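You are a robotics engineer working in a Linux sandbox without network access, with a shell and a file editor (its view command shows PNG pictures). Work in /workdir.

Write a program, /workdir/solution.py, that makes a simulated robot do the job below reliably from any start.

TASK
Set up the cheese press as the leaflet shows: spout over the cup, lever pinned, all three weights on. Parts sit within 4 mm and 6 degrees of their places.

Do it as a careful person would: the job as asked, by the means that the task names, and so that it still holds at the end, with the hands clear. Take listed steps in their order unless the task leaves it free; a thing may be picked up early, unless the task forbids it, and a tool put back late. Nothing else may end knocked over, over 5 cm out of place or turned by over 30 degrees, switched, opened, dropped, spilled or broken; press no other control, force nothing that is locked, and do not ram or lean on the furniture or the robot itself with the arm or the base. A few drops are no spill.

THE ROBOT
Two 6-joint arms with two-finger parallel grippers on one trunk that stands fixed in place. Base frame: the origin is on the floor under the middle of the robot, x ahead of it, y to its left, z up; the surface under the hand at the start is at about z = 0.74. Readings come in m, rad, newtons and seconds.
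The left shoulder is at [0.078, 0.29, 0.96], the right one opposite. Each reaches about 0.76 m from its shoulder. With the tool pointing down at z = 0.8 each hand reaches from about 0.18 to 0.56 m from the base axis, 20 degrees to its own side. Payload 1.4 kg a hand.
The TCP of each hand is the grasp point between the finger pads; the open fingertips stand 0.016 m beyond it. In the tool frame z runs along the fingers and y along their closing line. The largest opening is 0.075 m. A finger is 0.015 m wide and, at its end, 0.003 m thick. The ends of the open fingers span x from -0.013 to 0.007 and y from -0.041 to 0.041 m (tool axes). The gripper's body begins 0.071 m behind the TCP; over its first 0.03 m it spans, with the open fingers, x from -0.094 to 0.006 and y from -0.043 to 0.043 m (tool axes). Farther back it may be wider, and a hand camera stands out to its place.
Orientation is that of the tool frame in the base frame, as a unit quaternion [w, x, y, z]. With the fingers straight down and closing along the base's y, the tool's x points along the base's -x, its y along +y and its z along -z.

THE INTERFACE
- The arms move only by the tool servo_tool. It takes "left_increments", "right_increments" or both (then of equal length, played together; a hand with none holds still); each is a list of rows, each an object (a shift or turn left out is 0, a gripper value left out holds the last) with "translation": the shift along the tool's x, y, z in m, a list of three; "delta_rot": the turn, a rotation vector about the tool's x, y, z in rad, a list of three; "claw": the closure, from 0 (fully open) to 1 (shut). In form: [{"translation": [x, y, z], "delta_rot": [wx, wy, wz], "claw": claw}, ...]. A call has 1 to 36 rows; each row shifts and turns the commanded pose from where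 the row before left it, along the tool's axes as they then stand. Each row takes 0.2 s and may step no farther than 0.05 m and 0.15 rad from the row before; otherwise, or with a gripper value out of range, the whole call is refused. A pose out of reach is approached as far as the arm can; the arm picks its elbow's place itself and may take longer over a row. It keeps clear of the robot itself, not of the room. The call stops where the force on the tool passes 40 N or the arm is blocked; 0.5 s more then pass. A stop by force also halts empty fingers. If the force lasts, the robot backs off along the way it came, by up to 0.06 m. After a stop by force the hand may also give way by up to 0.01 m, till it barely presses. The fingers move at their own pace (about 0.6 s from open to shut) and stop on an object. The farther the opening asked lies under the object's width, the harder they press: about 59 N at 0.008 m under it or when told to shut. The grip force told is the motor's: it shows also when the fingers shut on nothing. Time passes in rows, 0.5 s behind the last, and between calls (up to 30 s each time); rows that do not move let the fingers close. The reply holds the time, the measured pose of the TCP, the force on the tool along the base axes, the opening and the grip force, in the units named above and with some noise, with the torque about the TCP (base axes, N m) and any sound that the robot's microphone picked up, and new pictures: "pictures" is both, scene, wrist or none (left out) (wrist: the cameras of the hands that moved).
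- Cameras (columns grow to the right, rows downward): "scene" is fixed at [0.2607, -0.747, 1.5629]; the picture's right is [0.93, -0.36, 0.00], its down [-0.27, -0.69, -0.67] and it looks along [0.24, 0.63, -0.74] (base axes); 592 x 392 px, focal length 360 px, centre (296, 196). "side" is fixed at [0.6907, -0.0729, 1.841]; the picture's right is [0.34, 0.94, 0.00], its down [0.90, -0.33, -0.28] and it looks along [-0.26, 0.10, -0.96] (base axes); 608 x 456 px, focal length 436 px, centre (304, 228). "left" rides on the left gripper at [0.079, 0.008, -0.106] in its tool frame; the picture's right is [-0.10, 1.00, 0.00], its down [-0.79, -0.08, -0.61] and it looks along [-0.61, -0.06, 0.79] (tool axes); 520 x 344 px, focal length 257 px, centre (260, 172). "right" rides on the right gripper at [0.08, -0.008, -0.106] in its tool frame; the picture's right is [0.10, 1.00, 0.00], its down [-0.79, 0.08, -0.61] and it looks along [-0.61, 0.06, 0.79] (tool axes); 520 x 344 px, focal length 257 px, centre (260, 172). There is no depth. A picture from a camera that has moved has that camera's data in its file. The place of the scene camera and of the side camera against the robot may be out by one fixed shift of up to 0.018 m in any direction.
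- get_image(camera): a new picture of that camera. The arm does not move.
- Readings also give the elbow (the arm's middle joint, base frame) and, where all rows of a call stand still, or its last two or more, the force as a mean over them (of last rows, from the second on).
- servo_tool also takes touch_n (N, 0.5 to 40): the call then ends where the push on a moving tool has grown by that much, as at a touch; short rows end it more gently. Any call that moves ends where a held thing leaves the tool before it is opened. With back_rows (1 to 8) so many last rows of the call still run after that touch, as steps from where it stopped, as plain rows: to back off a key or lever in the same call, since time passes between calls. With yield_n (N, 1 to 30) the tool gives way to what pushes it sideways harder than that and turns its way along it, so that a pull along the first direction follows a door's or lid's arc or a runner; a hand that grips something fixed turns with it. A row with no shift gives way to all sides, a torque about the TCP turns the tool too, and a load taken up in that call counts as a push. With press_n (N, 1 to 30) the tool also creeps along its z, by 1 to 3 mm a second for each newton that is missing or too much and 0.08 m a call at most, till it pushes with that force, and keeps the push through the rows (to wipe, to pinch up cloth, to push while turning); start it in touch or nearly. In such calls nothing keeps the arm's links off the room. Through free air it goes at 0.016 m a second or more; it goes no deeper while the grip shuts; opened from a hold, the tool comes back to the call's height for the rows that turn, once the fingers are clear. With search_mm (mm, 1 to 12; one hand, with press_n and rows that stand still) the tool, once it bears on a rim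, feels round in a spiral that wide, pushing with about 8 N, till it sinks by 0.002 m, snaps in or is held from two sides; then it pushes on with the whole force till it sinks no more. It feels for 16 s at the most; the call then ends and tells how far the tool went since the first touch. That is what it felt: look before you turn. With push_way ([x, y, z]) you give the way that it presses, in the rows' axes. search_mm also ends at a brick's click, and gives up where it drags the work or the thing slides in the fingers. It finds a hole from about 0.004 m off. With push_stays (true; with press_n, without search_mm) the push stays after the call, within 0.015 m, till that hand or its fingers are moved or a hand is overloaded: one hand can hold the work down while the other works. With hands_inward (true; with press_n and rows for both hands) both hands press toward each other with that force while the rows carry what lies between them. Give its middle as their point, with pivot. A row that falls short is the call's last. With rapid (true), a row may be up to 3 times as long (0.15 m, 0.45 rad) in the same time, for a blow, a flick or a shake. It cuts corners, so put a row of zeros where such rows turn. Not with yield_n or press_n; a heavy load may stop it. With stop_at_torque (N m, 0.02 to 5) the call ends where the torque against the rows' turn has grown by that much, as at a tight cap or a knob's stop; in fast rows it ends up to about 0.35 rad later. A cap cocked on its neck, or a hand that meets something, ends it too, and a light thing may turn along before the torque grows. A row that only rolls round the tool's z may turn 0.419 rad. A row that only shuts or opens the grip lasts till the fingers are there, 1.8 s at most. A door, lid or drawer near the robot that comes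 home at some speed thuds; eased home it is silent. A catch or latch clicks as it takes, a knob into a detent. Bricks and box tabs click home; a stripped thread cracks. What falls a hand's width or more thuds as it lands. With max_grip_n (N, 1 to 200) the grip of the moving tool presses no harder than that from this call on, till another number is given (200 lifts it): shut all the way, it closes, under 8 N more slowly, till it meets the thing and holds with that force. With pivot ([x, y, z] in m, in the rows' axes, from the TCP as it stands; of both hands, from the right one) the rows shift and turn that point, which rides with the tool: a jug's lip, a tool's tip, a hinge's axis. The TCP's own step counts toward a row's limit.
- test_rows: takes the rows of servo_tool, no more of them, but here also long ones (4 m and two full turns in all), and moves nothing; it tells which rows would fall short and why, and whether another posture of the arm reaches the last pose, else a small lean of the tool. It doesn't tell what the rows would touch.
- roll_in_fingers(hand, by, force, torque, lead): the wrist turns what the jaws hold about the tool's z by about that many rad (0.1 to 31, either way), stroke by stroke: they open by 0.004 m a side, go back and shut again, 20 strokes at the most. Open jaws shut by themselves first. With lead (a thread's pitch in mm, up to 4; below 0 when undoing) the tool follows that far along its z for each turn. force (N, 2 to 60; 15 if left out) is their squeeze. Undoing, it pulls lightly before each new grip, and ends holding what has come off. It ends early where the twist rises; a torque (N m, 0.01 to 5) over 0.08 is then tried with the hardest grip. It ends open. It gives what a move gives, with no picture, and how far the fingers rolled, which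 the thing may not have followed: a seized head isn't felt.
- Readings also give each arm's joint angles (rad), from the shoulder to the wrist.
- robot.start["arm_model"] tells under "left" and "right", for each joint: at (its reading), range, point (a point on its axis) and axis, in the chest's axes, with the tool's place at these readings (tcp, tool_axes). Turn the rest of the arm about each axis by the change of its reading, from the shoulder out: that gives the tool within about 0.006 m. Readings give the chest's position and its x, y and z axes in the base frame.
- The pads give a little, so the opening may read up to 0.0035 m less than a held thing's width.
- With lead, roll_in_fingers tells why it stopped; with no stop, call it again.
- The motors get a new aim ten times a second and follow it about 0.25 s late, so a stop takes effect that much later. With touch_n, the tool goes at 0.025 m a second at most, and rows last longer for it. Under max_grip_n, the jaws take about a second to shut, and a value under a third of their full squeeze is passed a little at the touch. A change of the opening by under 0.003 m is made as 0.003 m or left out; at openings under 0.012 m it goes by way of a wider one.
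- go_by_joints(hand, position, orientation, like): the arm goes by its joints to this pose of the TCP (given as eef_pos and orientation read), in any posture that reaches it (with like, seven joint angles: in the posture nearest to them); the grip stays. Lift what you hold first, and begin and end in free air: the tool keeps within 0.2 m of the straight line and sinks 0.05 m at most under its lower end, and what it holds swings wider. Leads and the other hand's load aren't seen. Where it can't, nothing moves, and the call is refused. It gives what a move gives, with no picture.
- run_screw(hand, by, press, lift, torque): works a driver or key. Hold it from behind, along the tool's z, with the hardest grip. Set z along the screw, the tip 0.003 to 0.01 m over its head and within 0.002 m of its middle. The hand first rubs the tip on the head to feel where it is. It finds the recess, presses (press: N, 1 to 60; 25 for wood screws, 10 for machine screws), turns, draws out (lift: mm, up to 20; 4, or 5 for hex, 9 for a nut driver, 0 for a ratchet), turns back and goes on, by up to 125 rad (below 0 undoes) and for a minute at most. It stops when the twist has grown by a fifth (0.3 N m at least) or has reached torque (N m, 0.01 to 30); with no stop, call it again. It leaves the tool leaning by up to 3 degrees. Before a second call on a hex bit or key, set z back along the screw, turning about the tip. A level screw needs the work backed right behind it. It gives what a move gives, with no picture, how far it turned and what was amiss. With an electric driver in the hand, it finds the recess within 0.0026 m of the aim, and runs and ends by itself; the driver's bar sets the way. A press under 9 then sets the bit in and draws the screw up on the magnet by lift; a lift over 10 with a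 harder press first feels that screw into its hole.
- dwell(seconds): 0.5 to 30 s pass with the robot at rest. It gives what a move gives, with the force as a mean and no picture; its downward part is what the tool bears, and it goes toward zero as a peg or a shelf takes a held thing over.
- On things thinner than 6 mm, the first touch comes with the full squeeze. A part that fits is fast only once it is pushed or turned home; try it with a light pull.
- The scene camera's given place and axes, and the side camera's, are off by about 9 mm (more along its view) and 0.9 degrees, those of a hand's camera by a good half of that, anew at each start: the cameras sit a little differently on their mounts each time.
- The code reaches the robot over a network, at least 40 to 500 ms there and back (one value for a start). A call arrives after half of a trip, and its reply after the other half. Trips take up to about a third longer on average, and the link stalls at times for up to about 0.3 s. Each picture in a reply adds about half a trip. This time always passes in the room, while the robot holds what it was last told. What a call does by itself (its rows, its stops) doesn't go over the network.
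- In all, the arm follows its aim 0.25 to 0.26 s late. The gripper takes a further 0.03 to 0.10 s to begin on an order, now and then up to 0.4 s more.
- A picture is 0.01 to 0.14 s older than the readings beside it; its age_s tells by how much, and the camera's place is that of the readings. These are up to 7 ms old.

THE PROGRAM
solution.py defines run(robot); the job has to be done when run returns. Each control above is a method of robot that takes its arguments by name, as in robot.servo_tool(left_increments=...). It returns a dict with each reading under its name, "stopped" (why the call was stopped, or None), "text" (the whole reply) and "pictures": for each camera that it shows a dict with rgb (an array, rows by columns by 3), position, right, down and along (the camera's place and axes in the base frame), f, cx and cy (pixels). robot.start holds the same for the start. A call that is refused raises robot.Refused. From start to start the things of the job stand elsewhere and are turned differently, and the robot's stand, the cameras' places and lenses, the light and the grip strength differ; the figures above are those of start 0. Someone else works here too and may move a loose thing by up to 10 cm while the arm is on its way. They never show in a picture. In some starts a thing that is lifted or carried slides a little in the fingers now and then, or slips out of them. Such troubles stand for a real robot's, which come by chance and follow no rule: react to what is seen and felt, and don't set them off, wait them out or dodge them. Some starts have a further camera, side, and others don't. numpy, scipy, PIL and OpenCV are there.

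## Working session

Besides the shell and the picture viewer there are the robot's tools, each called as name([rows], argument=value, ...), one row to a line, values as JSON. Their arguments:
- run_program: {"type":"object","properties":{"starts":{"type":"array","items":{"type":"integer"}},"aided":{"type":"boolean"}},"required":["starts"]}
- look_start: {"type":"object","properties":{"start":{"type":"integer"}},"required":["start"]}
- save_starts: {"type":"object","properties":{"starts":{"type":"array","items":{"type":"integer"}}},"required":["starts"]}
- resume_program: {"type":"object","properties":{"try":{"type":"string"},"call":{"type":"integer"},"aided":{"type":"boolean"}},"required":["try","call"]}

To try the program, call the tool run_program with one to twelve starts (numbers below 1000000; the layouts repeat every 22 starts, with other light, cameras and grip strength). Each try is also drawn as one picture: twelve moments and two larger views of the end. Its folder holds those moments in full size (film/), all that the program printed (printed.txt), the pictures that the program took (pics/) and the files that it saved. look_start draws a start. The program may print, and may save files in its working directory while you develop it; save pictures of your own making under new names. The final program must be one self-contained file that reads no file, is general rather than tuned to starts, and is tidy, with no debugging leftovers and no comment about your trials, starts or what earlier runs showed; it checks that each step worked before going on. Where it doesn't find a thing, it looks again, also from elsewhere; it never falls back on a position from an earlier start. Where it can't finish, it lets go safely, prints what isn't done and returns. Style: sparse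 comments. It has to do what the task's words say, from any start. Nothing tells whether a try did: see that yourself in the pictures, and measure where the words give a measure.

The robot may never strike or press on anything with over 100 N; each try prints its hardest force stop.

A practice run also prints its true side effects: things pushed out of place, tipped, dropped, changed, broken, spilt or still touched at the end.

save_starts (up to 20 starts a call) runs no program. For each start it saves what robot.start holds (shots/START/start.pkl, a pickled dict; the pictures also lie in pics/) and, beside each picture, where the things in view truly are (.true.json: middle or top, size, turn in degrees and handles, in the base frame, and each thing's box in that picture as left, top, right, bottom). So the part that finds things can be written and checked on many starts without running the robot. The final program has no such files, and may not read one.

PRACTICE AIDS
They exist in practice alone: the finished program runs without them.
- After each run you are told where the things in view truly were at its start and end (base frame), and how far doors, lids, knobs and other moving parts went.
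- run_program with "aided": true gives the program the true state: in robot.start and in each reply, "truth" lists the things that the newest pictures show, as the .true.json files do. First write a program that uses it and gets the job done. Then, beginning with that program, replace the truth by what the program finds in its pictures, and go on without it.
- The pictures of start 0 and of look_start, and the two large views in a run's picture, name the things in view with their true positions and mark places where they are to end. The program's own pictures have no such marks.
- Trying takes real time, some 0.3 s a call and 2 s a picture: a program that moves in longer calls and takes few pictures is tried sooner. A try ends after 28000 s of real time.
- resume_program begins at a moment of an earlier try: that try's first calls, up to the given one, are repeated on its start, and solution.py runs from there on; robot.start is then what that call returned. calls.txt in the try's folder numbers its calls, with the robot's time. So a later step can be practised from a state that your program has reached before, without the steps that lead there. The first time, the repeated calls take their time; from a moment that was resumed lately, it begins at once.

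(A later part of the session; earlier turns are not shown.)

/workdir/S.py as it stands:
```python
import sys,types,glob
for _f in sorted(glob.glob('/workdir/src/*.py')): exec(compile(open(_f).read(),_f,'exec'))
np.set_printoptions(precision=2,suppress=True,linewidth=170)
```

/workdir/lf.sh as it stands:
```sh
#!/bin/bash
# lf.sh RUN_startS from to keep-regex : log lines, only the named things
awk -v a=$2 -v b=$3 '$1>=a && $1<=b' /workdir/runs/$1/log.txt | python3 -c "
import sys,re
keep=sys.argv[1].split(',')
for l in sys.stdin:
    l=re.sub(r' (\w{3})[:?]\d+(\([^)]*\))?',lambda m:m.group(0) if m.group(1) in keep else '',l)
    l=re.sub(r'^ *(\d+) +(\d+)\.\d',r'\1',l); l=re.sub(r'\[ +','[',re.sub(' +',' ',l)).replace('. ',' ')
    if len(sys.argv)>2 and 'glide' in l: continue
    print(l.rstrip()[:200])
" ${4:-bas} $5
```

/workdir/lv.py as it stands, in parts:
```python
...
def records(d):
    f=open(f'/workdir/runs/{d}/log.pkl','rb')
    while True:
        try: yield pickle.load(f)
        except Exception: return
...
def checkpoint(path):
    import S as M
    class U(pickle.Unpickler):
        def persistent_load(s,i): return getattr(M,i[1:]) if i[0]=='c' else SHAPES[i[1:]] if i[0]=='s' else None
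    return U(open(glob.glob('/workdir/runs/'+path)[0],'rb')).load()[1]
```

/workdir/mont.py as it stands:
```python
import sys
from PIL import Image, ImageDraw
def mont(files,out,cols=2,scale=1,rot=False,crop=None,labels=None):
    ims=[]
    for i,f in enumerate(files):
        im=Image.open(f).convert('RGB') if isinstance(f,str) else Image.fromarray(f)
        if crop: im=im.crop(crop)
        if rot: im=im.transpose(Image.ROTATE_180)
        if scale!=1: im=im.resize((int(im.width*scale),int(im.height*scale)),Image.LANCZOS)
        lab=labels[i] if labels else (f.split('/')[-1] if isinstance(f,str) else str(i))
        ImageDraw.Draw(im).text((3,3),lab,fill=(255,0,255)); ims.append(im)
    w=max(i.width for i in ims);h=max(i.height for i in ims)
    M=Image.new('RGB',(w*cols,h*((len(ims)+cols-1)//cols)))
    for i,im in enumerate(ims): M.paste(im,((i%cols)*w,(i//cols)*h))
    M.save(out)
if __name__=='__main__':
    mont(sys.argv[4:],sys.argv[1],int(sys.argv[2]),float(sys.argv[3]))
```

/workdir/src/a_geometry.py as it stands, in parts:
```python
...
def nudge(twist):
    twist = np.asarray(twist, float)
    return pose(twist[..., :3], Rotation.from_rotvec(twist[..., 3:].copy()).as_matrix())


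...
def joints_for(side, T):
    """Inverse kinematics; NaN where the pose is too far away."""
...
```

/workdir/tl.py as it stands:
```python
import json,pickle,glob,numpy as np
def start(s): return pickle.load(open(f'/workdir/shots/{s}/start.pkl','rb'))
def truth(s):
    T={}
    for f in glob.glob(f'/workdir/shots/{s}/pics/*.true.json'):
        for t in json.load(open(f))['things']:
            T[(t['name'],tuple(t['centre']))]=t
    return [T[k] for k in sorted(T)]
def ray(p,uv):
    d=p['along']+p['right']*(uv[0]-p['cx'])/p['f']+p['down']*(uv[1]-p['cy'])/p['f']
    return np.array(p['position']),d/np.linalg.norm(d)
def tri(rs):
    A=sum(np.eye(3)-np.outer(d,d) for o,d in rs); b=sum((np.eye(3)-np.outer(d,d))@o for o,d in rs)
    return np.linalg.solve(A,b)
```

```bash
cd /workdir && ./lf.sh 013_start0 473 600 bas,pin,lev | cut -c1-170
```

```text
475 STEP pin
475 plan pin: relay cost 6.9 right (0.242 0.043 0.759) pitch 15
476 !! servo_tool {'left hand out of reach, approached as far as the arm can': 'row 5 (row 5: joint 6 at its end (1 is at the shoulder); short by 0.006 m and 0.017 rad)'}
476 TROUBLE pin: out of reach
476 plan pin: relay cost 6.4 left (0.242 0.043 0.759) pitch 15
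477 travel right (0.291 -0.461 0.996) pitch 14
477 TAKE pin left
478 travel left (0.259 0.043 0.811) pitch 14
479 look l bas:77(3.4 -10.5 -0.4) pin:76(2.3 -10.5 -0.3)
480 glide l off [-0.1 0.2 -0.4 -0.9 2.9 7 ] lead [-0.7 0.4 0.1] F [2.3 -1.2 -0.5]
481 look l bas:72(3.4 -10.5 -0.5) pin:68(2.3 -10.6 -0.2)
482 glide l off [0.1 0.7 -0.3 -3.4 -2.5 -2.5] lead [-0.8 -0.1 0.3] F [0.4 0.2 1.2]
483 grip left 0.0 -> 19.8 mm 59 N
484 glide l off [-3.6 1.4 -4.5 8.1 8.6 -1.5] lead [1 -0.8 2.5] F [-0.1 0.3 -0.9]
485 look l bas:70(3.3 -10.5 -0.5) pin:93(3.0 -10.3 0.4)
485 plan pin: relay cost 4.8 left (0.238 0.048 0.798) pitch 16
486 travel right (0.287 -0.461 1.033) pitch 13
486 PUT_DOWN pin left
487 travel left (0.413 0.318 0.792) pitch 14
488 look l bas:73(3.2 -10.5 -0.5) pin:91(2.5 -9.2 -0.9)
489 glide l off [0.8 -0.5 0 2.1 -4.2 0.7] lead [-0.4 1 -0.2] F [-0.8 -1 0.6]
490 glide l off [-1.1 -0.1 4.9 0.9 7.9 -0.4] lead [-0.4 1 -0.2] F [-0.8 -0.5 2.9]
491 glide l off [-0.1 -0.1 0.6 0.1 0.3 -0 ] lead [-0.4 1 -0.2] F [0 0.3 0.7]
492 grip left 51.8 -> 51.8 mm 0 N
493 glide l off [-3.1 0 -6.4 -0.4 17.7 1.1] lead [1.8 1 4.3] F [-0.2 -0.4 -0.7]
494 look l bas:81(3.2 -10.5 -0.5) pin:69(2.3 -9.9 -0.0)
494 plan pin: fit cost 2.3 left (0.404 0.322 0.758) pitch 45
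494 TAKE pin left
495 travel left (0.402 0.321 0.813) pitch 45
496 look l bas:78(3.2 -10.5 -0.3) lev:83(3.1 -12.6 -0.2) pin:87(2.5 -10.0 -0.1)
497 glide l off [0.6 0.3 0.1 0.8 3.3 -1.2] lead [0.3 0.7 0.2] F [1 -0.4 -0.3]
498 look l bas:77(3.2 -10.5 -0.2) pin:87(2.5 -10.1 -0.1)
499 glide l off [0.4 0.5 0.3 1.1 2.5 1.2] lead [0.1 0.4 -0 ] F [0.7 -0.7 1.2]
500 grip left 0.0 -> 19.8 mm 59 N
501 glide l off [-3.8 -0.7 -5.1 -3.8 15.3 -1 ] lead [1.9 0.8 2.5] F [0 -1.1 -1.5]
502 look l bas:75(3.2 -10.5 -0.2) lev:89(3.1 -12.6 -0.3) pin:91(2.6 -9.3 -0.6)
502 plan pin: fit cost 2.3 left (0.400 0.322 0.797) pitch 44
502 FIT pin left
503 travel left (0.394 0.164 0.934) pitch 45
504 look l bas:81(3.2 -10.5 -0.2) lev:83(3.1 -12.7 -0.7) pin:83(2.9 -9.8 -1.0)
504 TAKE lever right
505 travel right (0.478 -0.086 0.976) pitch 48
506 look r bas:88(3.2 -10.3 -0.1) lev:81(3.1 -12.1 -0.4)
507 glide r off [-0.8 1.7 3 3.4 -3.6 1 ] lead [3.3 -0.4 -2 ] F [-4.1 -0.8 0.1]
508 glide r off [-1 1.5 0.9 2.2 -1.5 1.7] lead [3.8 -1.1 -2.5] F [-0.2 0.2 -0.4]
509 look r bas:72(3.2 -10.3 -0.1) lev:85(3.2 -11.8 -0.4)
510 glide r off [-1.4 0.2 0.8 2.5 2.3 2 ] lead [4.7 -0.9 -3.1] F [0.3 1.1 0.8]
511 glide r off [-1.1 0.2 -1.7 0.5 6.2 2.6] lead [5.4 -0.9 -2 ] F [-1.1 -0.2 0.7]
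512 glide r off [0.5 0.6 -1.5 1.3 -1.8 1.4] lead [5.2 -1.4 -0.9] F [0.9 -0.1 0.5]
513 glide r off [0.3 0.5 -1.6 0.7 -1.4 2 ] lead [4.9 -1.5 0.2] F [0.3 0.2 0.1]
514 grip right 0.0 -> 13.5 mm 59 N
514 LEVER held at [94.9 0 14.5]
515 look l bas:84(3.6 -10.1 0.6) lev:82(4.4 -11.8 0.2) pin:85(2.8 -9.6 -0.0)
516 look r bas:83(3.6 -10.2 0.5) lev:87(4.0 -10.4 0.6) pin:82(3.2 -9.6 1.3)
517 glide r off [-0.5 -1.9 0.6 2.9 2.2 -4.9] lead [5.5 -0.8 -0.3] F [-2.3 -0.3 -1.6]
518 glide r off [0.2 0.2 1.1 -1.3 -2.3 -0.2] lead [5.4 -0.8 -1 ] F [-1.8 0 -1.4]
519 glide r off [0.2 0.2 1.1 -1.4 -2.3 -0.1] lead [5.3 -1 -1.7] F [-0.9 -0.5 0.7]
520 glide r off [0.3 0.3 1.1 -2.7 -3.5 -0.2] lead [5.1 -1.1 -2.4] F [-0.4 -0.2 1 ]
521 look l bas:81(3.7 -10.2 0.6) lev:94(6.7 -10.8 -0.1) pin:83(3.1 -10.1 0.7)
522 look r bas:84(3.8 -10.2 0.6) lev:86(4.6 -10.3 0.3) pin:76(3.3 -10.2 0.9)
523 glide r off [0.3 0.7 0 4.2 5.2 0.2] lead [4.8 -1.4 -2.6] F [0.7 0 0.5]
524 glide r off [0.2 0.7 0 4.2 5.2 0.2] lead [4.6 -1.9 -2.6] F [1.2 0.1 1 ]
525 glide r off [0.4 0.8 -0.1 6.1 -2.9 1 ] lead [4.4 -2.6 -2.6] F [2.4 -1.2 1 ]
526 glide r off [0.4 0.6 -0.2 5.2 -2.1 -0.4] lead [4.1 -2.9 -2.4] F [0.5 0 1.1]
527 glide l off [-0.5 -1.5 -2.6 4.6 3.9 -0.2] lead [0.9 0.6 3.2] F [0.5 -1.1 -0.7]
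528 glide l off [-0.3 -0.3 -2.4 6.2 5.6 1.1] lead [1.1 0.8 4.9] F [-0.1 -0.4 -1.1]
529 look l bas:80(3.8 -10.2 0.5) lev:91(7.4 -10.3 0.0) pin:84(4.1 -10.3 0.2)
530 look r bas:84(3.8 -10.2 0.5) lev:92(4.2 -9.9 1.0) pin?0(4.1 -10.4 0.2)
531 glide l off [-0.3 0.5 0.4 -0.9 -3.1 1.6] lead [1.4 0.5 4.6] F [-1 0 -1.5]
532 glide l off [-0.3 0.5 0.4 -0.9 -3.1 1.6] lead [1.6 0.1 4.3] F [-1 0.3 -0.4]
533 glide l off [0.5 -0.1 0 1.2 3.6 1.7] lead [1.4 0.6 4.3] F [-1.6 0.4 -0.9]
534 glide l off [-4.8 0.6 -0.2 4.4 8.9 3.1] lead [4.5 0.5 4.4] F [-4.6 0.2 1.1]
535 glide l off [-10 1.7 -0.5 11.5 31.7 -7.4] lead [10.7 -0.4 4.7] F [-5.3 -0.2 3.3]
536 glide l off [-2.6 -0.6 -5.7 7.1 20.3 -4.7] lead [12 -0.9 8.2] F [-4.5 1.6 -0.8]
537 glide l off [1.6 0.4 -4.4 -0.8 7.4 -1.7] lead [11.1 -1.1 10.8] F [-0.1 -0.6 -4.2]
538 glide l off [-7.4 1.5 -4.1 5.2 26.3 0.6] lead [15.9 -1.1 13.2] F [-5.9 1.1 0.9]
539 glide l off [-9.6 1.8 -3.4 12.3 44.5 -4.4] lead [16 -2.2 15.3] F [-7.6 0.7 1.5]
540 glide l off [-10.2 1.7 -3.2 8.5 50.4 -4.4] lead [16 -3.2 16 ] F [-7.8 0.8 -0.2]
541 shove [6 -0.3 -0 ] gap 12.6 off [0.3 0.5 7.6 28.3 2.3] F [-8.5 1.3 1.8]
542 shove [0 -0 -0.] gap 13.8 off [0.3 0.9 5.6 29.8 0.8] F [-1.2 -0.7 -0.6]
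544 shove [9 -0.5 -0 ] gap 10.9 off [0.3 1 9.7 22.2 7.6] F [-12.2 1.3 0.1]
545 shove [0 -0 -0.] gap 12.7 off [0.4 1.4 6.9 30.7 2 ] F [-4.6 0.6 -0.6]
546 !! servo_tool {'right hand out of reach, approached as far as the arm can': 'row 17 (row 17: joint 4 at its end (1 is at the shoulder); short by 0.004 m and 0.017 rad
546 TROUBLE pin: out of reach
546 plan pin: fit cost 1.6 left (0.448 0.166 0.936) pitch 43
546 FIT pin left
547 travel left (0.406 0.181 0.935) pitch 47
548 look l bas?13(59.8 -38.3 0.5) lev:40(-8.7 -29.8 0.8) pin:83(3.3 -14.4 -0.6)
548 TAKE lever right
549 !! servo_tool {'right hand out of reach, approached as far as the arm can': 'row 4 (row 4: joint 4 at its end (1 is at the shoulder); short by 0.013 m and 0.017 rad)'
549 TROUBLE pin: out of reach
549 plan pin: relay cost 4.7 left (0.406 0.181 0.934) pitch 47
549 PUT_DOWN pin left
550 travel left (0.614 0.310 0.928) pitch 77
551 look l bas?0(-161.2 -160.3 0.5) pin:55(-1.6 -7.3 9.7)
552 !! servo_tool {'stopped': 'stopped in row 15 (left hand): the arm was blocked; the commanded pose is now the measured one'}
552 TROUBLE pin: stopped in row 15 (left hand): the arm was blocked; the commanded pose is now the measured one
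552 plan pin: relay cost 5.5 left (0.582 0.323 0.931) pitch 82
552 PUT_DOWN pin left
553 !! servo_tool {'stopped': 'stopped in row 28 (left hand): the arm was blocked; the commanded pose is now the measured one'}
553 TROUBLE pin: stopped in row 28 (left hand): the arm was blocked; the commanded pose is now the measured one
553 plan pin: relay cost 5.6 left (0.538 0.370 0.931) pitch 77
553 PUT_DOWN pin left
553 TROUBLE pin: no free way
553 plan pin: relay cost 5.6 left (0.538 0.370 0.931) pitch 77
553 PUT_DOWN pin left
553 TROUBLE pin: no free way
553 plan pin: relay cost 5.6 left (0.538 0.370 0.931) pitch 77
553 PUT_DOWN pin left
554 !! servo_tool {'stopped': 'stopped in row 26 (left hand): the arm was blocked; the commanded pose is now the measured one'}
554 TROUBLE pin: stopped in row 26 (left hand): the arm was blocked; the commanded pose is now the measured one
554 FAILED pin
554 END cpu 42 mem 291
```

View /workdir/runs/013_start0/film.png

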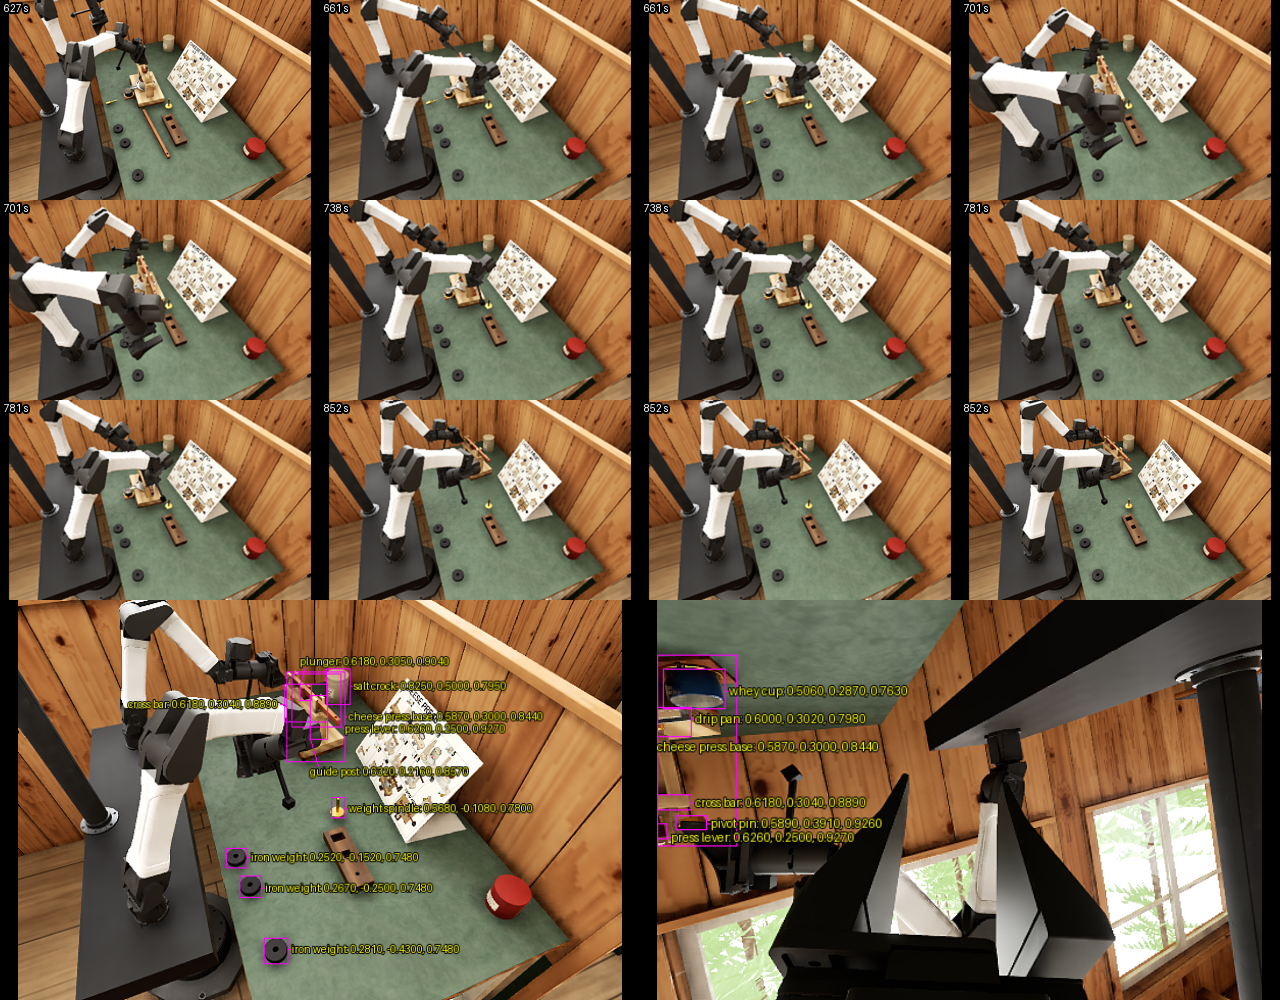

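```bash
cd /workdir && export OMP_NUM_THREADS=1 && cat lv.py | head -60 && python - <<'E'
from lv import *
np.set_printoptions(precision=3,suppress=True,linewidth=200)
for r in records('013_start0'):
    if r[0] in (475,476,477,545,546,547,549) and r[1] in('servo_tool','start'):
        print(r[0],r[1],{k:len(v) for k,v in r[2].items() if 'incr' in k}); print(r[3]['text'][:900])
E
```

```text
"""lv.py RUN_startS call[,call..] [b] [crop=x0,y0,x1,y1]: pictures of a dev run with the estimated edges"""
from S import *
import pickle
from mont import mont
def records(d):
    f=open(f'/workdir/runs/{d}/log.pkl','rb')
    while True:
        try: yield pickle.load(f)
        except Exception: return
def picture(p): return {**p,'rgb':cv2.imdecode(p['rgb'],1) if p['rgb'].ndim<3 else p['rgb']}
def draw(p,st,name,scale=2,beads=False,dots=True):
    im=cv2.resize(p['rgb'],None,fx=scale,fy=scale,interpolation=cv2.INTER_CUBIC)
    e=Eye.__new__(Eye); e.f,e.centre,e.size=p['f'],np.array([p['cx'],p['cy']])-.5,np.array(p['rgb'].shape[1::-1])
    if st and dots:
        k=int(name=='right'); e.pose=st['cam']; e.beads=st['beads'][1-k]
        things={n:(SHAPES[n.split()[0]],T) for n,T in st['things'].items()}
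        for n,(sh,T) in things.items():
            s=e.sight(sh,T,[(a,b,3e-4) for m,(a,b) in things.items() if m!=n],500)
            if len(s.rows):
                for (u,v),r in zip((s.project(np.zeros(6))[0]+.5)*scale-.5,s.rim): cv2.circle(im,(int(u*16),int(v*16)),13,(0,255,255) if r else (255,0,255),-1,cv2.LINE_AA,4)
        if beads:
            C=apply(inv(e.pose),e.beads)
            for c,(u,v),r in zip(C,e.pixels(C)*scale,RADII):
                if c[2]>.04: cv2.circle(im,(int(u),int(v)),int(scale*e.f*r/c[2]),(255,255,0),1)
    return np.ascontiguousarray(im[::-1,::-1])
def shots(d,calls):
    out={}
    for r in records(d):
        if r[0] in calls:
            if r[1]=='get_image': out[r[0]]=[r[2]['camera'],picture(r[3]['pictures'][r[2]['camera']]),None]
            elif r[1]=='look' and r[0] in out: out[r[0]][2]=r[3]
    return out
def views_at(d,calls):
    """(view, poses, truth) for each call, with a world of its own"""
    out=[];width={};start=None
    for r in records(d):
        if r[1]=='start': start=r[3] if r[3].get('pictures') and len(r[3]['pictures'])>2 else next(records('009_start0'))[3]
        if r[1]=='servo_tool': width={n:r[3][n+'_width'] for n in ('left','right')}
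        if r[0] in calls and r[1]=='get_image': p=picture(r[3]['pictures'][r[2]['camera']]); tr=r[3].get('truth')
        if r[0] in calls and r[1]=='look':
            w=World(start); st=r[3]; k=int(r[2]=='right'); a=w.arms[k]; a.lens=p['f'],np.array([p['cx'],p['cy']])-.5,a.lens[2]
            v=View(w,a,p); v.pose=st['cam']; v.beads=st['beads'][1-k]; v.fingers=finger_poses(st['tools'][k],width[r[2]]); v.call=r[0]
            for n,T in st['things'].items(): w.things[n].local=T; w.things[n].known=True
            out.append((v,w,tr))
    return out
if __name__=='__main__':
    calls=[int(c) for c in sys.argv[2].split(',')]; opt=sys.argv[3:]
    crop=next((eval(o[5:]) for o in opt if o.startswith('crop=')),None); scale=next((float(o[2:]) for o in opt if o.startswith('s=')),1.5)
    ims=[]
    for n,(name,p,st) in shots(sys.argv[1],calls).items():
        im=draw(p,st,name,scale,'b' in opt,'raw' not in opt)
        if crop: im=np.ascontiguousarray(im[int(crop[1]*scale):int(crop[3]*scale),int(crop[0]*scale):int(crop[2]*scale)])
        cv2.putText(im,f'{n} {name}',(5,18),0,.6,(255,255,0),2); ims.append(im)
    cols=next((int(o[2:]) for o in opt if o.startswith('c=')),min(2,len(ims)))
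    ims+=[0*ims[0]]*(-len(ims)%cols)
    cv2.imwrite('/workdir/v/lv.png',np.vstack([np.hstack(ims[i:i+cols]) for i in range(0,len(ims),cols)])[...,::-1])
def checkpoint(path):
    import S as M
    class U(pickle.Unpickler):
        def persistent_load(s,i): return getattr(M,i[1:]) if i[0]=='c' else SHAPES[i[1:]] if i[0]=='s' else None
476 servo_tool {'left_increments': 18}
clock: 674.0
left_eef_pos: [0.5002, 0.1141, 1.0119]
left_orientation: [-0.15, 0.681, -0.581, 0.42]
left_contact_force: [1.5, 0.5, -0.3]
left_ft_torque: [-0.03, -0.01, -0.04]
left_width: 0.0749
left_finger_force: 0.0
left_joint angles: [0.3, 0.059, 0.0, 2.093, 0.066, 1.52, 2.054]
left_elbow: [0.0941, 0.289, 1.2239]
left hand out of reach, approached as far as the arm can: row 5 (row 5: joint 6 at its end (1 is at the shoulder); short by 0.006 m and 0.017 rad)
right_eef_pos: [0.4827, -0.1049, 0.9758]
right_orientation: [-0.241, 0.714, 0.631, 0.186]
right_contact_force: [0.7, 0.8, -0.2]
right_ft_torque: [-0.02, -0.01, -0.02]
right_width: 0.0455
right_finger_force: 0.0
right_joint angles: [0.148, 0.613, 0.0, 1.26, 1.21, 0.955, 1.861]
right_elbow: [0.23, -0.2751, 1.1758]
left joints allow a turn about the tool's z of: [4.189, 0.0]
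chest position: [-0.0, -0.0003, 0.9599]
chest axes: [[1.0, 0.0
477 servo_tool {'right_increments': 25}
clock: 680.4
left_eef_pos: [0.5, 0.1139, 1.0115]
left_orientation: [-0.149, 0.681, -0.582, 0.419]
left_contact_force: [-0.4, -0.1, -0.5]
left_ft_torque: [0.0, 0.0, -0.05]
left_width: 0.0749
left_finger_force: 0.0
left_joint angles: [0.3, 0.059, 0.0, 2.093, 0.066, 1.518, 2.054]
left_elbow: [0.0941, 0.289, 1.2239]
right_eef_pos: [0.2916, -0.4409, 0.9925]
right_orientation: [0.102, 0.007, 0.994, 0.042]
right_contact_force: [0.3, 0.4, 1.1]
right_ft_torque: [-0.01, -0.01, -0.02]
right_width: 0.0749
right_finger_force: 0.1
right_joint angles: [-0.572, 0.019, 0.0, 1.74, 1.253, 1.389, -0.548]
right_elbow: [0.0809, -0.314, 1.224]
right joints allow a turn about the tool's z of: [2.793, -1.571]
chest position: [-0.0, -0.0003, 0.9599]
chest axes: [[1.0, 0.0, 0.0], [0.0, 1.0, 0.0], [0.0, 0.0, 1.0]]
545 servo_tool {'left_increments': 16, 'right_increments': 16}
clock: 785.2
left_eef_pos: [0.4447, 0.1717, 0.9323]
left_orientation: [0.355, 0.025, 0.934, -0.02]
left_contact_force: [-4.6, 0.6, -0.6]
left_ft_torque: [0.04, 0.05, -0.01]
left_width: 0.0198
left_finger_force: 58.7
left_joint angles: [0.374, 0.089, 0.0, 2.049, 0.3, 1.763, 0.25]
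left_elbow: [0.1001, 0.2841, 1.2229]
right_eef_pos: [0.4609, -0.0779, 0.9252]
right_orientation: [-0.237, 0.661, -0.648, -0.296]
right_contact_force: [12.0, -3.3, 1.1]
right_ft_torque: [0.05, -0.31, -1.92]
right_width: 0.0168
right_finger_force: 59.1
right_joint angles: [0.319, 0.62, 0.0, 1.302, 1.028, 0.813, -1.196]
right_elbow: [0.2238, -0.2452, 1.175]
left joints allow a turn about the tool's z of: [2.269, -1.745]
right joints allow a turn about the tool's z of: [3.491, -0.698]
chest position: [0.0002, -0.0004, 0.9599]
chest axes: [[1.0, 0.0, -0.0002], [0.0, 1.0, 0.0001], [0.0002, -0.0001, 1.0]]
546 servo_tool {'left_increments': 30, 'right_increments': 30}
clock: 789.3
left_eef_pos: [0.4452, 0.1758, 0.9341]
left_orientation: [0.356, 0.026, 0.934, -0.01]
left_contact_force: [-18.1, 3.9, 1.8]
left_ft_torque: [0.02, -0.1, -0.18]
left_width: 0.0198
left_finger_force: 59.3
left_joint angles: [0.372, 0.086, 0.0, 2.044, 0.309, 1.778, 0.239]
left_elbow: [0.1001, 0.2841, 1.2229]
right_eef_pos: [0.4351, -0.0715, 0.9265]
right_orientation: [-0.215, 0.707, -0.593, -0.32]
right_contact_force: [19.7, -4.0, -1.9]
right_ft_torque: [-0.58, -0.41, -2.82]
right_width: 0.0231
right_finger_force: 59.6
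right_joint angles: [0.346, 0.62, 0.0, 1.297, 1.159, 0.78, -1.372]
right_elbow: [0.223, -0.241, 1.1751]
right hand out of reach, approached as far as the arm can: row 17 (row 17: joint 4 at its end (1 is at the shoulder); short by 0.004 m and 0.017 rad)
left joints allow a turn about the tool's z of: [2.269, -1.745]
right joints allow a turn about the tool's z of
547 servo_tool {'left_increments': 14}
clock: 793.1
left_eef_pos: [0.4046, 0.1924, 0.9327]
left_orientation: [0.388, 0.024, 0.921, 0.024]
left_contact_force: [-15.2, 6.7, 7.7]
left_ft_torque: [0.01, 0.01, -0.47]
left_width: 0.0198
left_finger_force: 58.6
left_joint angles: [0.421, -0.096, 0.0, 2.265, 0.229, 1.894, 0.243]
left_elbow: [0.055, 0.3019, 1.2228]
right_eef_pos: [0.41, -0.0519, 0.9286]
right_orientation: [-0.202, 0.707, -0.573, -0.361]
right_contact_force: [13.7, 0.6, -0.4]
right_ft_torque: [-0.76, -0.73, -2.7]
right_width: 0.0244
right_finger_force: 58.9
right_joint angles: [0.389, 0.62, 0.0, 1.311, 1.199, 0.717, -1.386]
right_elbow: [0.221, -0.234, 1.175]
left joints allow a turn about the tool's z of: [2.443, -1.745]
chest position: [-0.0002, -0.0001, 0.9599]
chest axes: [[1.0, 0.0, 0.0002], [0.0, 1.0, -0.0002], [-0.0002, 0.0002, 1.0]]
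549 servo_tool {'right_increments': 27}
clock: 800.4
left_eef_pos: [0.4128, 0.1802, 0.9335]
left_orientation: [0.402, 0.057, 0.914, 0.004]
left_contact_force: [-7.4, 7.5, 3.8]
left_ft_torque: [0.2, 0.34, -1.3]
left_width: 0.0201
left_finger_force: 58.8
left_joint angles: [0.426, -0.082, 0.0, 2.271, 0.161, 1.843, 0.187]
left_elbow: [0.0579, 0.301, 1.223]
right_eef_pos: [0.3621, -0.0687, 0.9426]
right_orientation: [-0.153, 0.688, -0.568, -0.425]
right_contact_force: [4.2, -0.1, -2.2]
right_ft_torque: [-0.15, -0.1, -0.12]
right_width: 0.0459
right_finger_force: 2.6
right_joint angles: [0.372, 0.579, 0.0, 1.368, 1.415, 0.653, -1.501]
right_elbow: [0.2132, -0.2401, 1.1811]
right hand out of reach, approached as far as the arm can: row 4 (row 4: joint 4 at its end (1 is at the shoulder); short by 0.013 m and 0.017 rad)
right joints allow a turn about the tool's z of: [3.665, -0.524]
chest position: [-0.0001, -0.0002, 0.9599]
chest a
```

```bash
cd /workdir && export OMP_NUM_THREADS=1 && python lv.py 013_start0 504,529,530,548 s=1.2 c=2
```

```text
(no output)
```

View /workdir/v/lv.png

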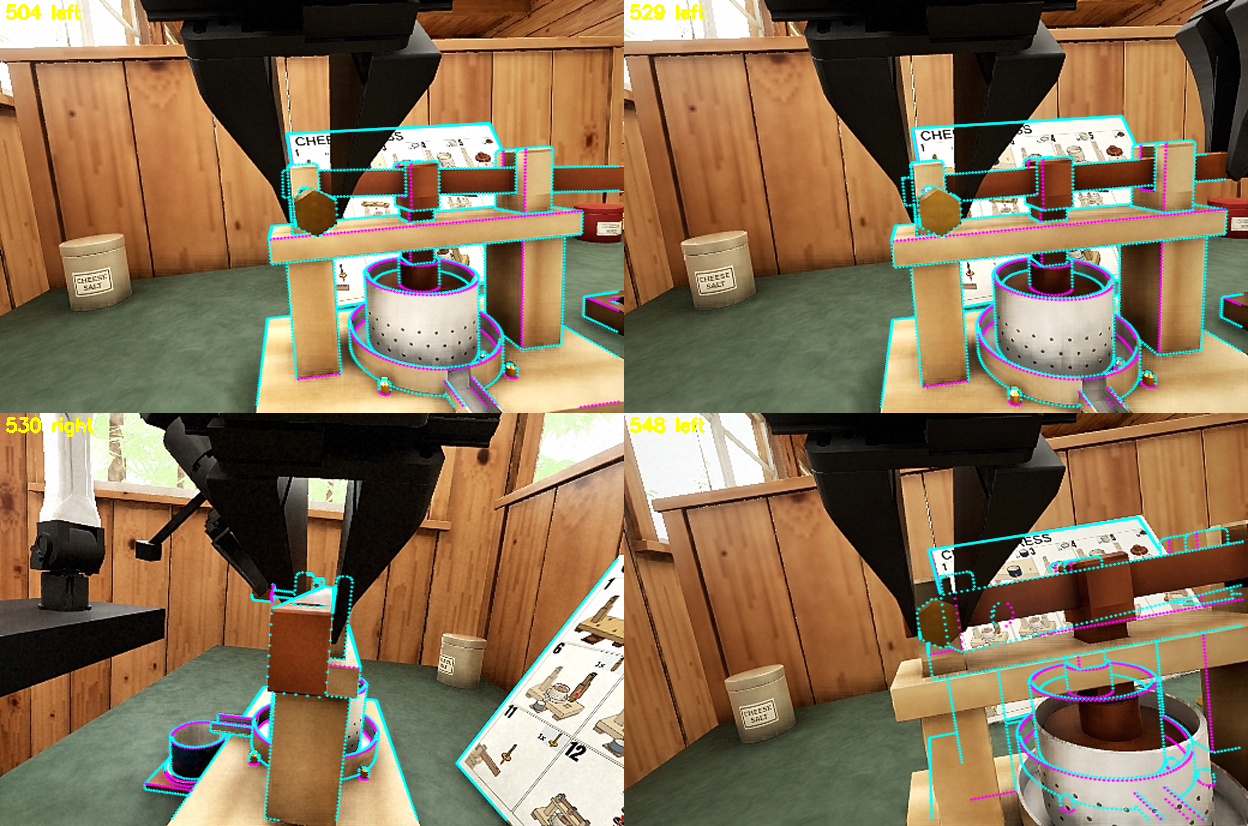

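```bash
cd /workdir && export OMP_NUM_THREADS=1 && cat t_plan.py && python - <<'E'
from lv import *
np.set_printoptions(precision=3,suppress=True,linewidth=200)
n,job=checkpoint('012_start0/ck_473*')
a=job.world.left; print(a.q, joints_for(a.side,a.command), a.lead)
for r in records('013_start0'):
    if r[1]=='start': print(r[3]['left_joint angles'])
    if r[0]==476 and r[1]=='servo_tool':
        T=a.command
        for row in r[2]['left_increments'][:8]:
            T=T@nudge(np.r_[row['translation'],row['delta_rot']]); print(joints_for(a.side,T))
E
```

```text
from dv import *
import tl,sys,os
ALL=os.environ.get('ALL')
def world_of(s):
    w=World(tl.start(s));tp=true_poses(tl.truth(s))
    for k,(T,tilt) in tp.items():
        if tilt:
            rests=resting_poses(SHAPES[k]);r=rests[np.argmin(np.abs(rests[:,2,2]))];c=apply(T,SHAPES[k].middle)
            T=pose((c[0],c[1],TABLE))@rot(2,np.arctan2(T[1,2],T[0,2])-np.arctan2(r[1,2],r[0,2]))@r;T[:2,3]-=apply(T,SHAPES[k].middle)[:2]-c[:2]
        if k in w.things: w.things[k].reset(T,spread(.5,.1));w.things[k].known=True
    b=w.base.pose;l=w.things['leaflet'];l.reset(pose((b[0,3]+.245,b[1,3],TABLE))@rot(2,-HALF),spread(1,1));l.known=True
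    class Tp:
        def beyond(s,P): return np.maximum(np.abs(P[...,1])-.62,.2-P[...,0])
    w.top=Tp()
    for a in w.arms: a.q=a.home;a.refresh()
    return w
def desc(arm,T):
    q=arm.solve(T);return '%s%.0f'%(arm.name[0].upper(),np.arccos(-T[2,2])/DEG)
if __name__=='__main__':
  for s in map(int,sys.argv[1:]):
    w=world_of(s);j=Job.__new__(Job);j.world=w;out=[f'L{s} base {w.base.pose[:2,3]}']
    for st in STEPS:
        t=w.things[st.name];t0=time.time();txt='';bad=False
        if not t.known: out.append(st.name+' unknown');t.known=True;t.reset(j.seat(st),spread(.1,.1));continue
        for k in range(6):
            seat=j.seat(st);carry=-(seat[:3,:3]@st.way)*(st.depth+HOVER)
            try: m=plan(t,seat,carry,.045*UP,[w.left] if t.kind=="pin" else w.arms)
            except Trouble as e: txt+=' FAIL';bad=True;break
            a=m.arm
            def put(a,T,wd): a.q=a.solve(T);a.width=wd;a.refresh();a.q=a.solve(T);a.refresh()
            if not t.holder:
                txt+=' %s(%.1f)'%(desc(a,t.pose@m.first.grip),m.cost);put(a,t.pose@m.first.grip,m.first.width);t.reset(inv(m.first.held),spread(.1,.1),a);a.held=t;txt+='~'*int(turn_of(inv(m.first.held)@m.first.grip)/.2)
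            elif m.kind=='relay':
                txt+=' RELAY';t.reset(m.at@m.berth.grip@t.local,spread(.1,.1));a.held=None
            elif m.kind=='handover':
                txt+=' HAND';b=w.other(a);put(b,m.at@m.second.grip,m.second.width);t.reset(inv(m.second.grip),spread(.1,.1),b);a.held=None;b.held=t
            else:
                txt+='>%s(%.1f)'%(desc(a,seat@m.berth.grip),m.cost);break
        for a in w.arms: a.held=None;a.q=a.home;a.width=.075;a.refresh()
        t.reset(j.seat(st),spread(.1,.1))
        if ALL or bad or txt.count('(')>2 or m.cost>3 or txt.count('HAND')>(st.name in('bar','lever')) or '~' in txt: out.append(st.name[:3]+txt)
    print(' | '.join(out))Traceback (most recent call last):
  File "<stdin>", line 3, in <module>
TypeError: cannot unpack non-iterable Job object
```

```bash
cd /workdir && export OMP_NUM_THREADS=1 && python - <<'E'
from lv import *
np.set_printoptions(precision=3,suppress=True,linewidth=200)
job=checkpoint('012_start0/ck_473*')
a=job.world.left; print(a.q, joints_for(a.side,a.command), a.lead)
for r in records('013_start0'):
    if r[1]=='start': print(r[3]['left_joint angles'])
    if r[0]==476 and r[1]=='servo_tool':
        T=a.command
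        for row in r[2]['left_increments'][:8]:
            T=T@nudge(np.r_[row['translation'],row['delta_rot']]); print(joints_for(a.side,T))
E
head -3 runs/013_start0/log.txt
```

```text
[0.023 0.052 1.97  0.361 1.426 1.555] [0.031 0.058 1.966 0.356 1.432 1.564] [ 0.001 -0.002  0.    -0.001 -0.002  0.002]
[0.024, 0.052, 0.0, 1.97, 0.361, 1.426, 1.555]
[0.068 0.052 1.994 0.312 1.439 1.633]
[0.117 0.049 2.026 0.257 1.451 1.721]
[0.177 0.049 2.056 0.193 1.471 1.828]
[0.247 0.055 2.081 0.122 1.501 1.953]
[0.323 0.069 2.093 0.052 1.541 2.088]
[ 0.402  0.09   2.089 -0.011  1.591  2.227]
[ 0.479  0.118  2.067 -0.062  1.649  2.367]
[ 0.551  0.151  2.029 -0.098  1.712  2.502]
   0    0.0 resume 671.6 ['/workdir/runs/011_start0/ck_475_672.20.pkl', '/workdir/runs/012_start0/ck_473_671.40.pkl', '/workdir/runs/010_start0/ck_475_671.60.pkl']
 475  671.6 STEP pin
 475  671.6   plan pin: relay cost 6.9 right (0.242 0.043 0.759) pitch 15 
```

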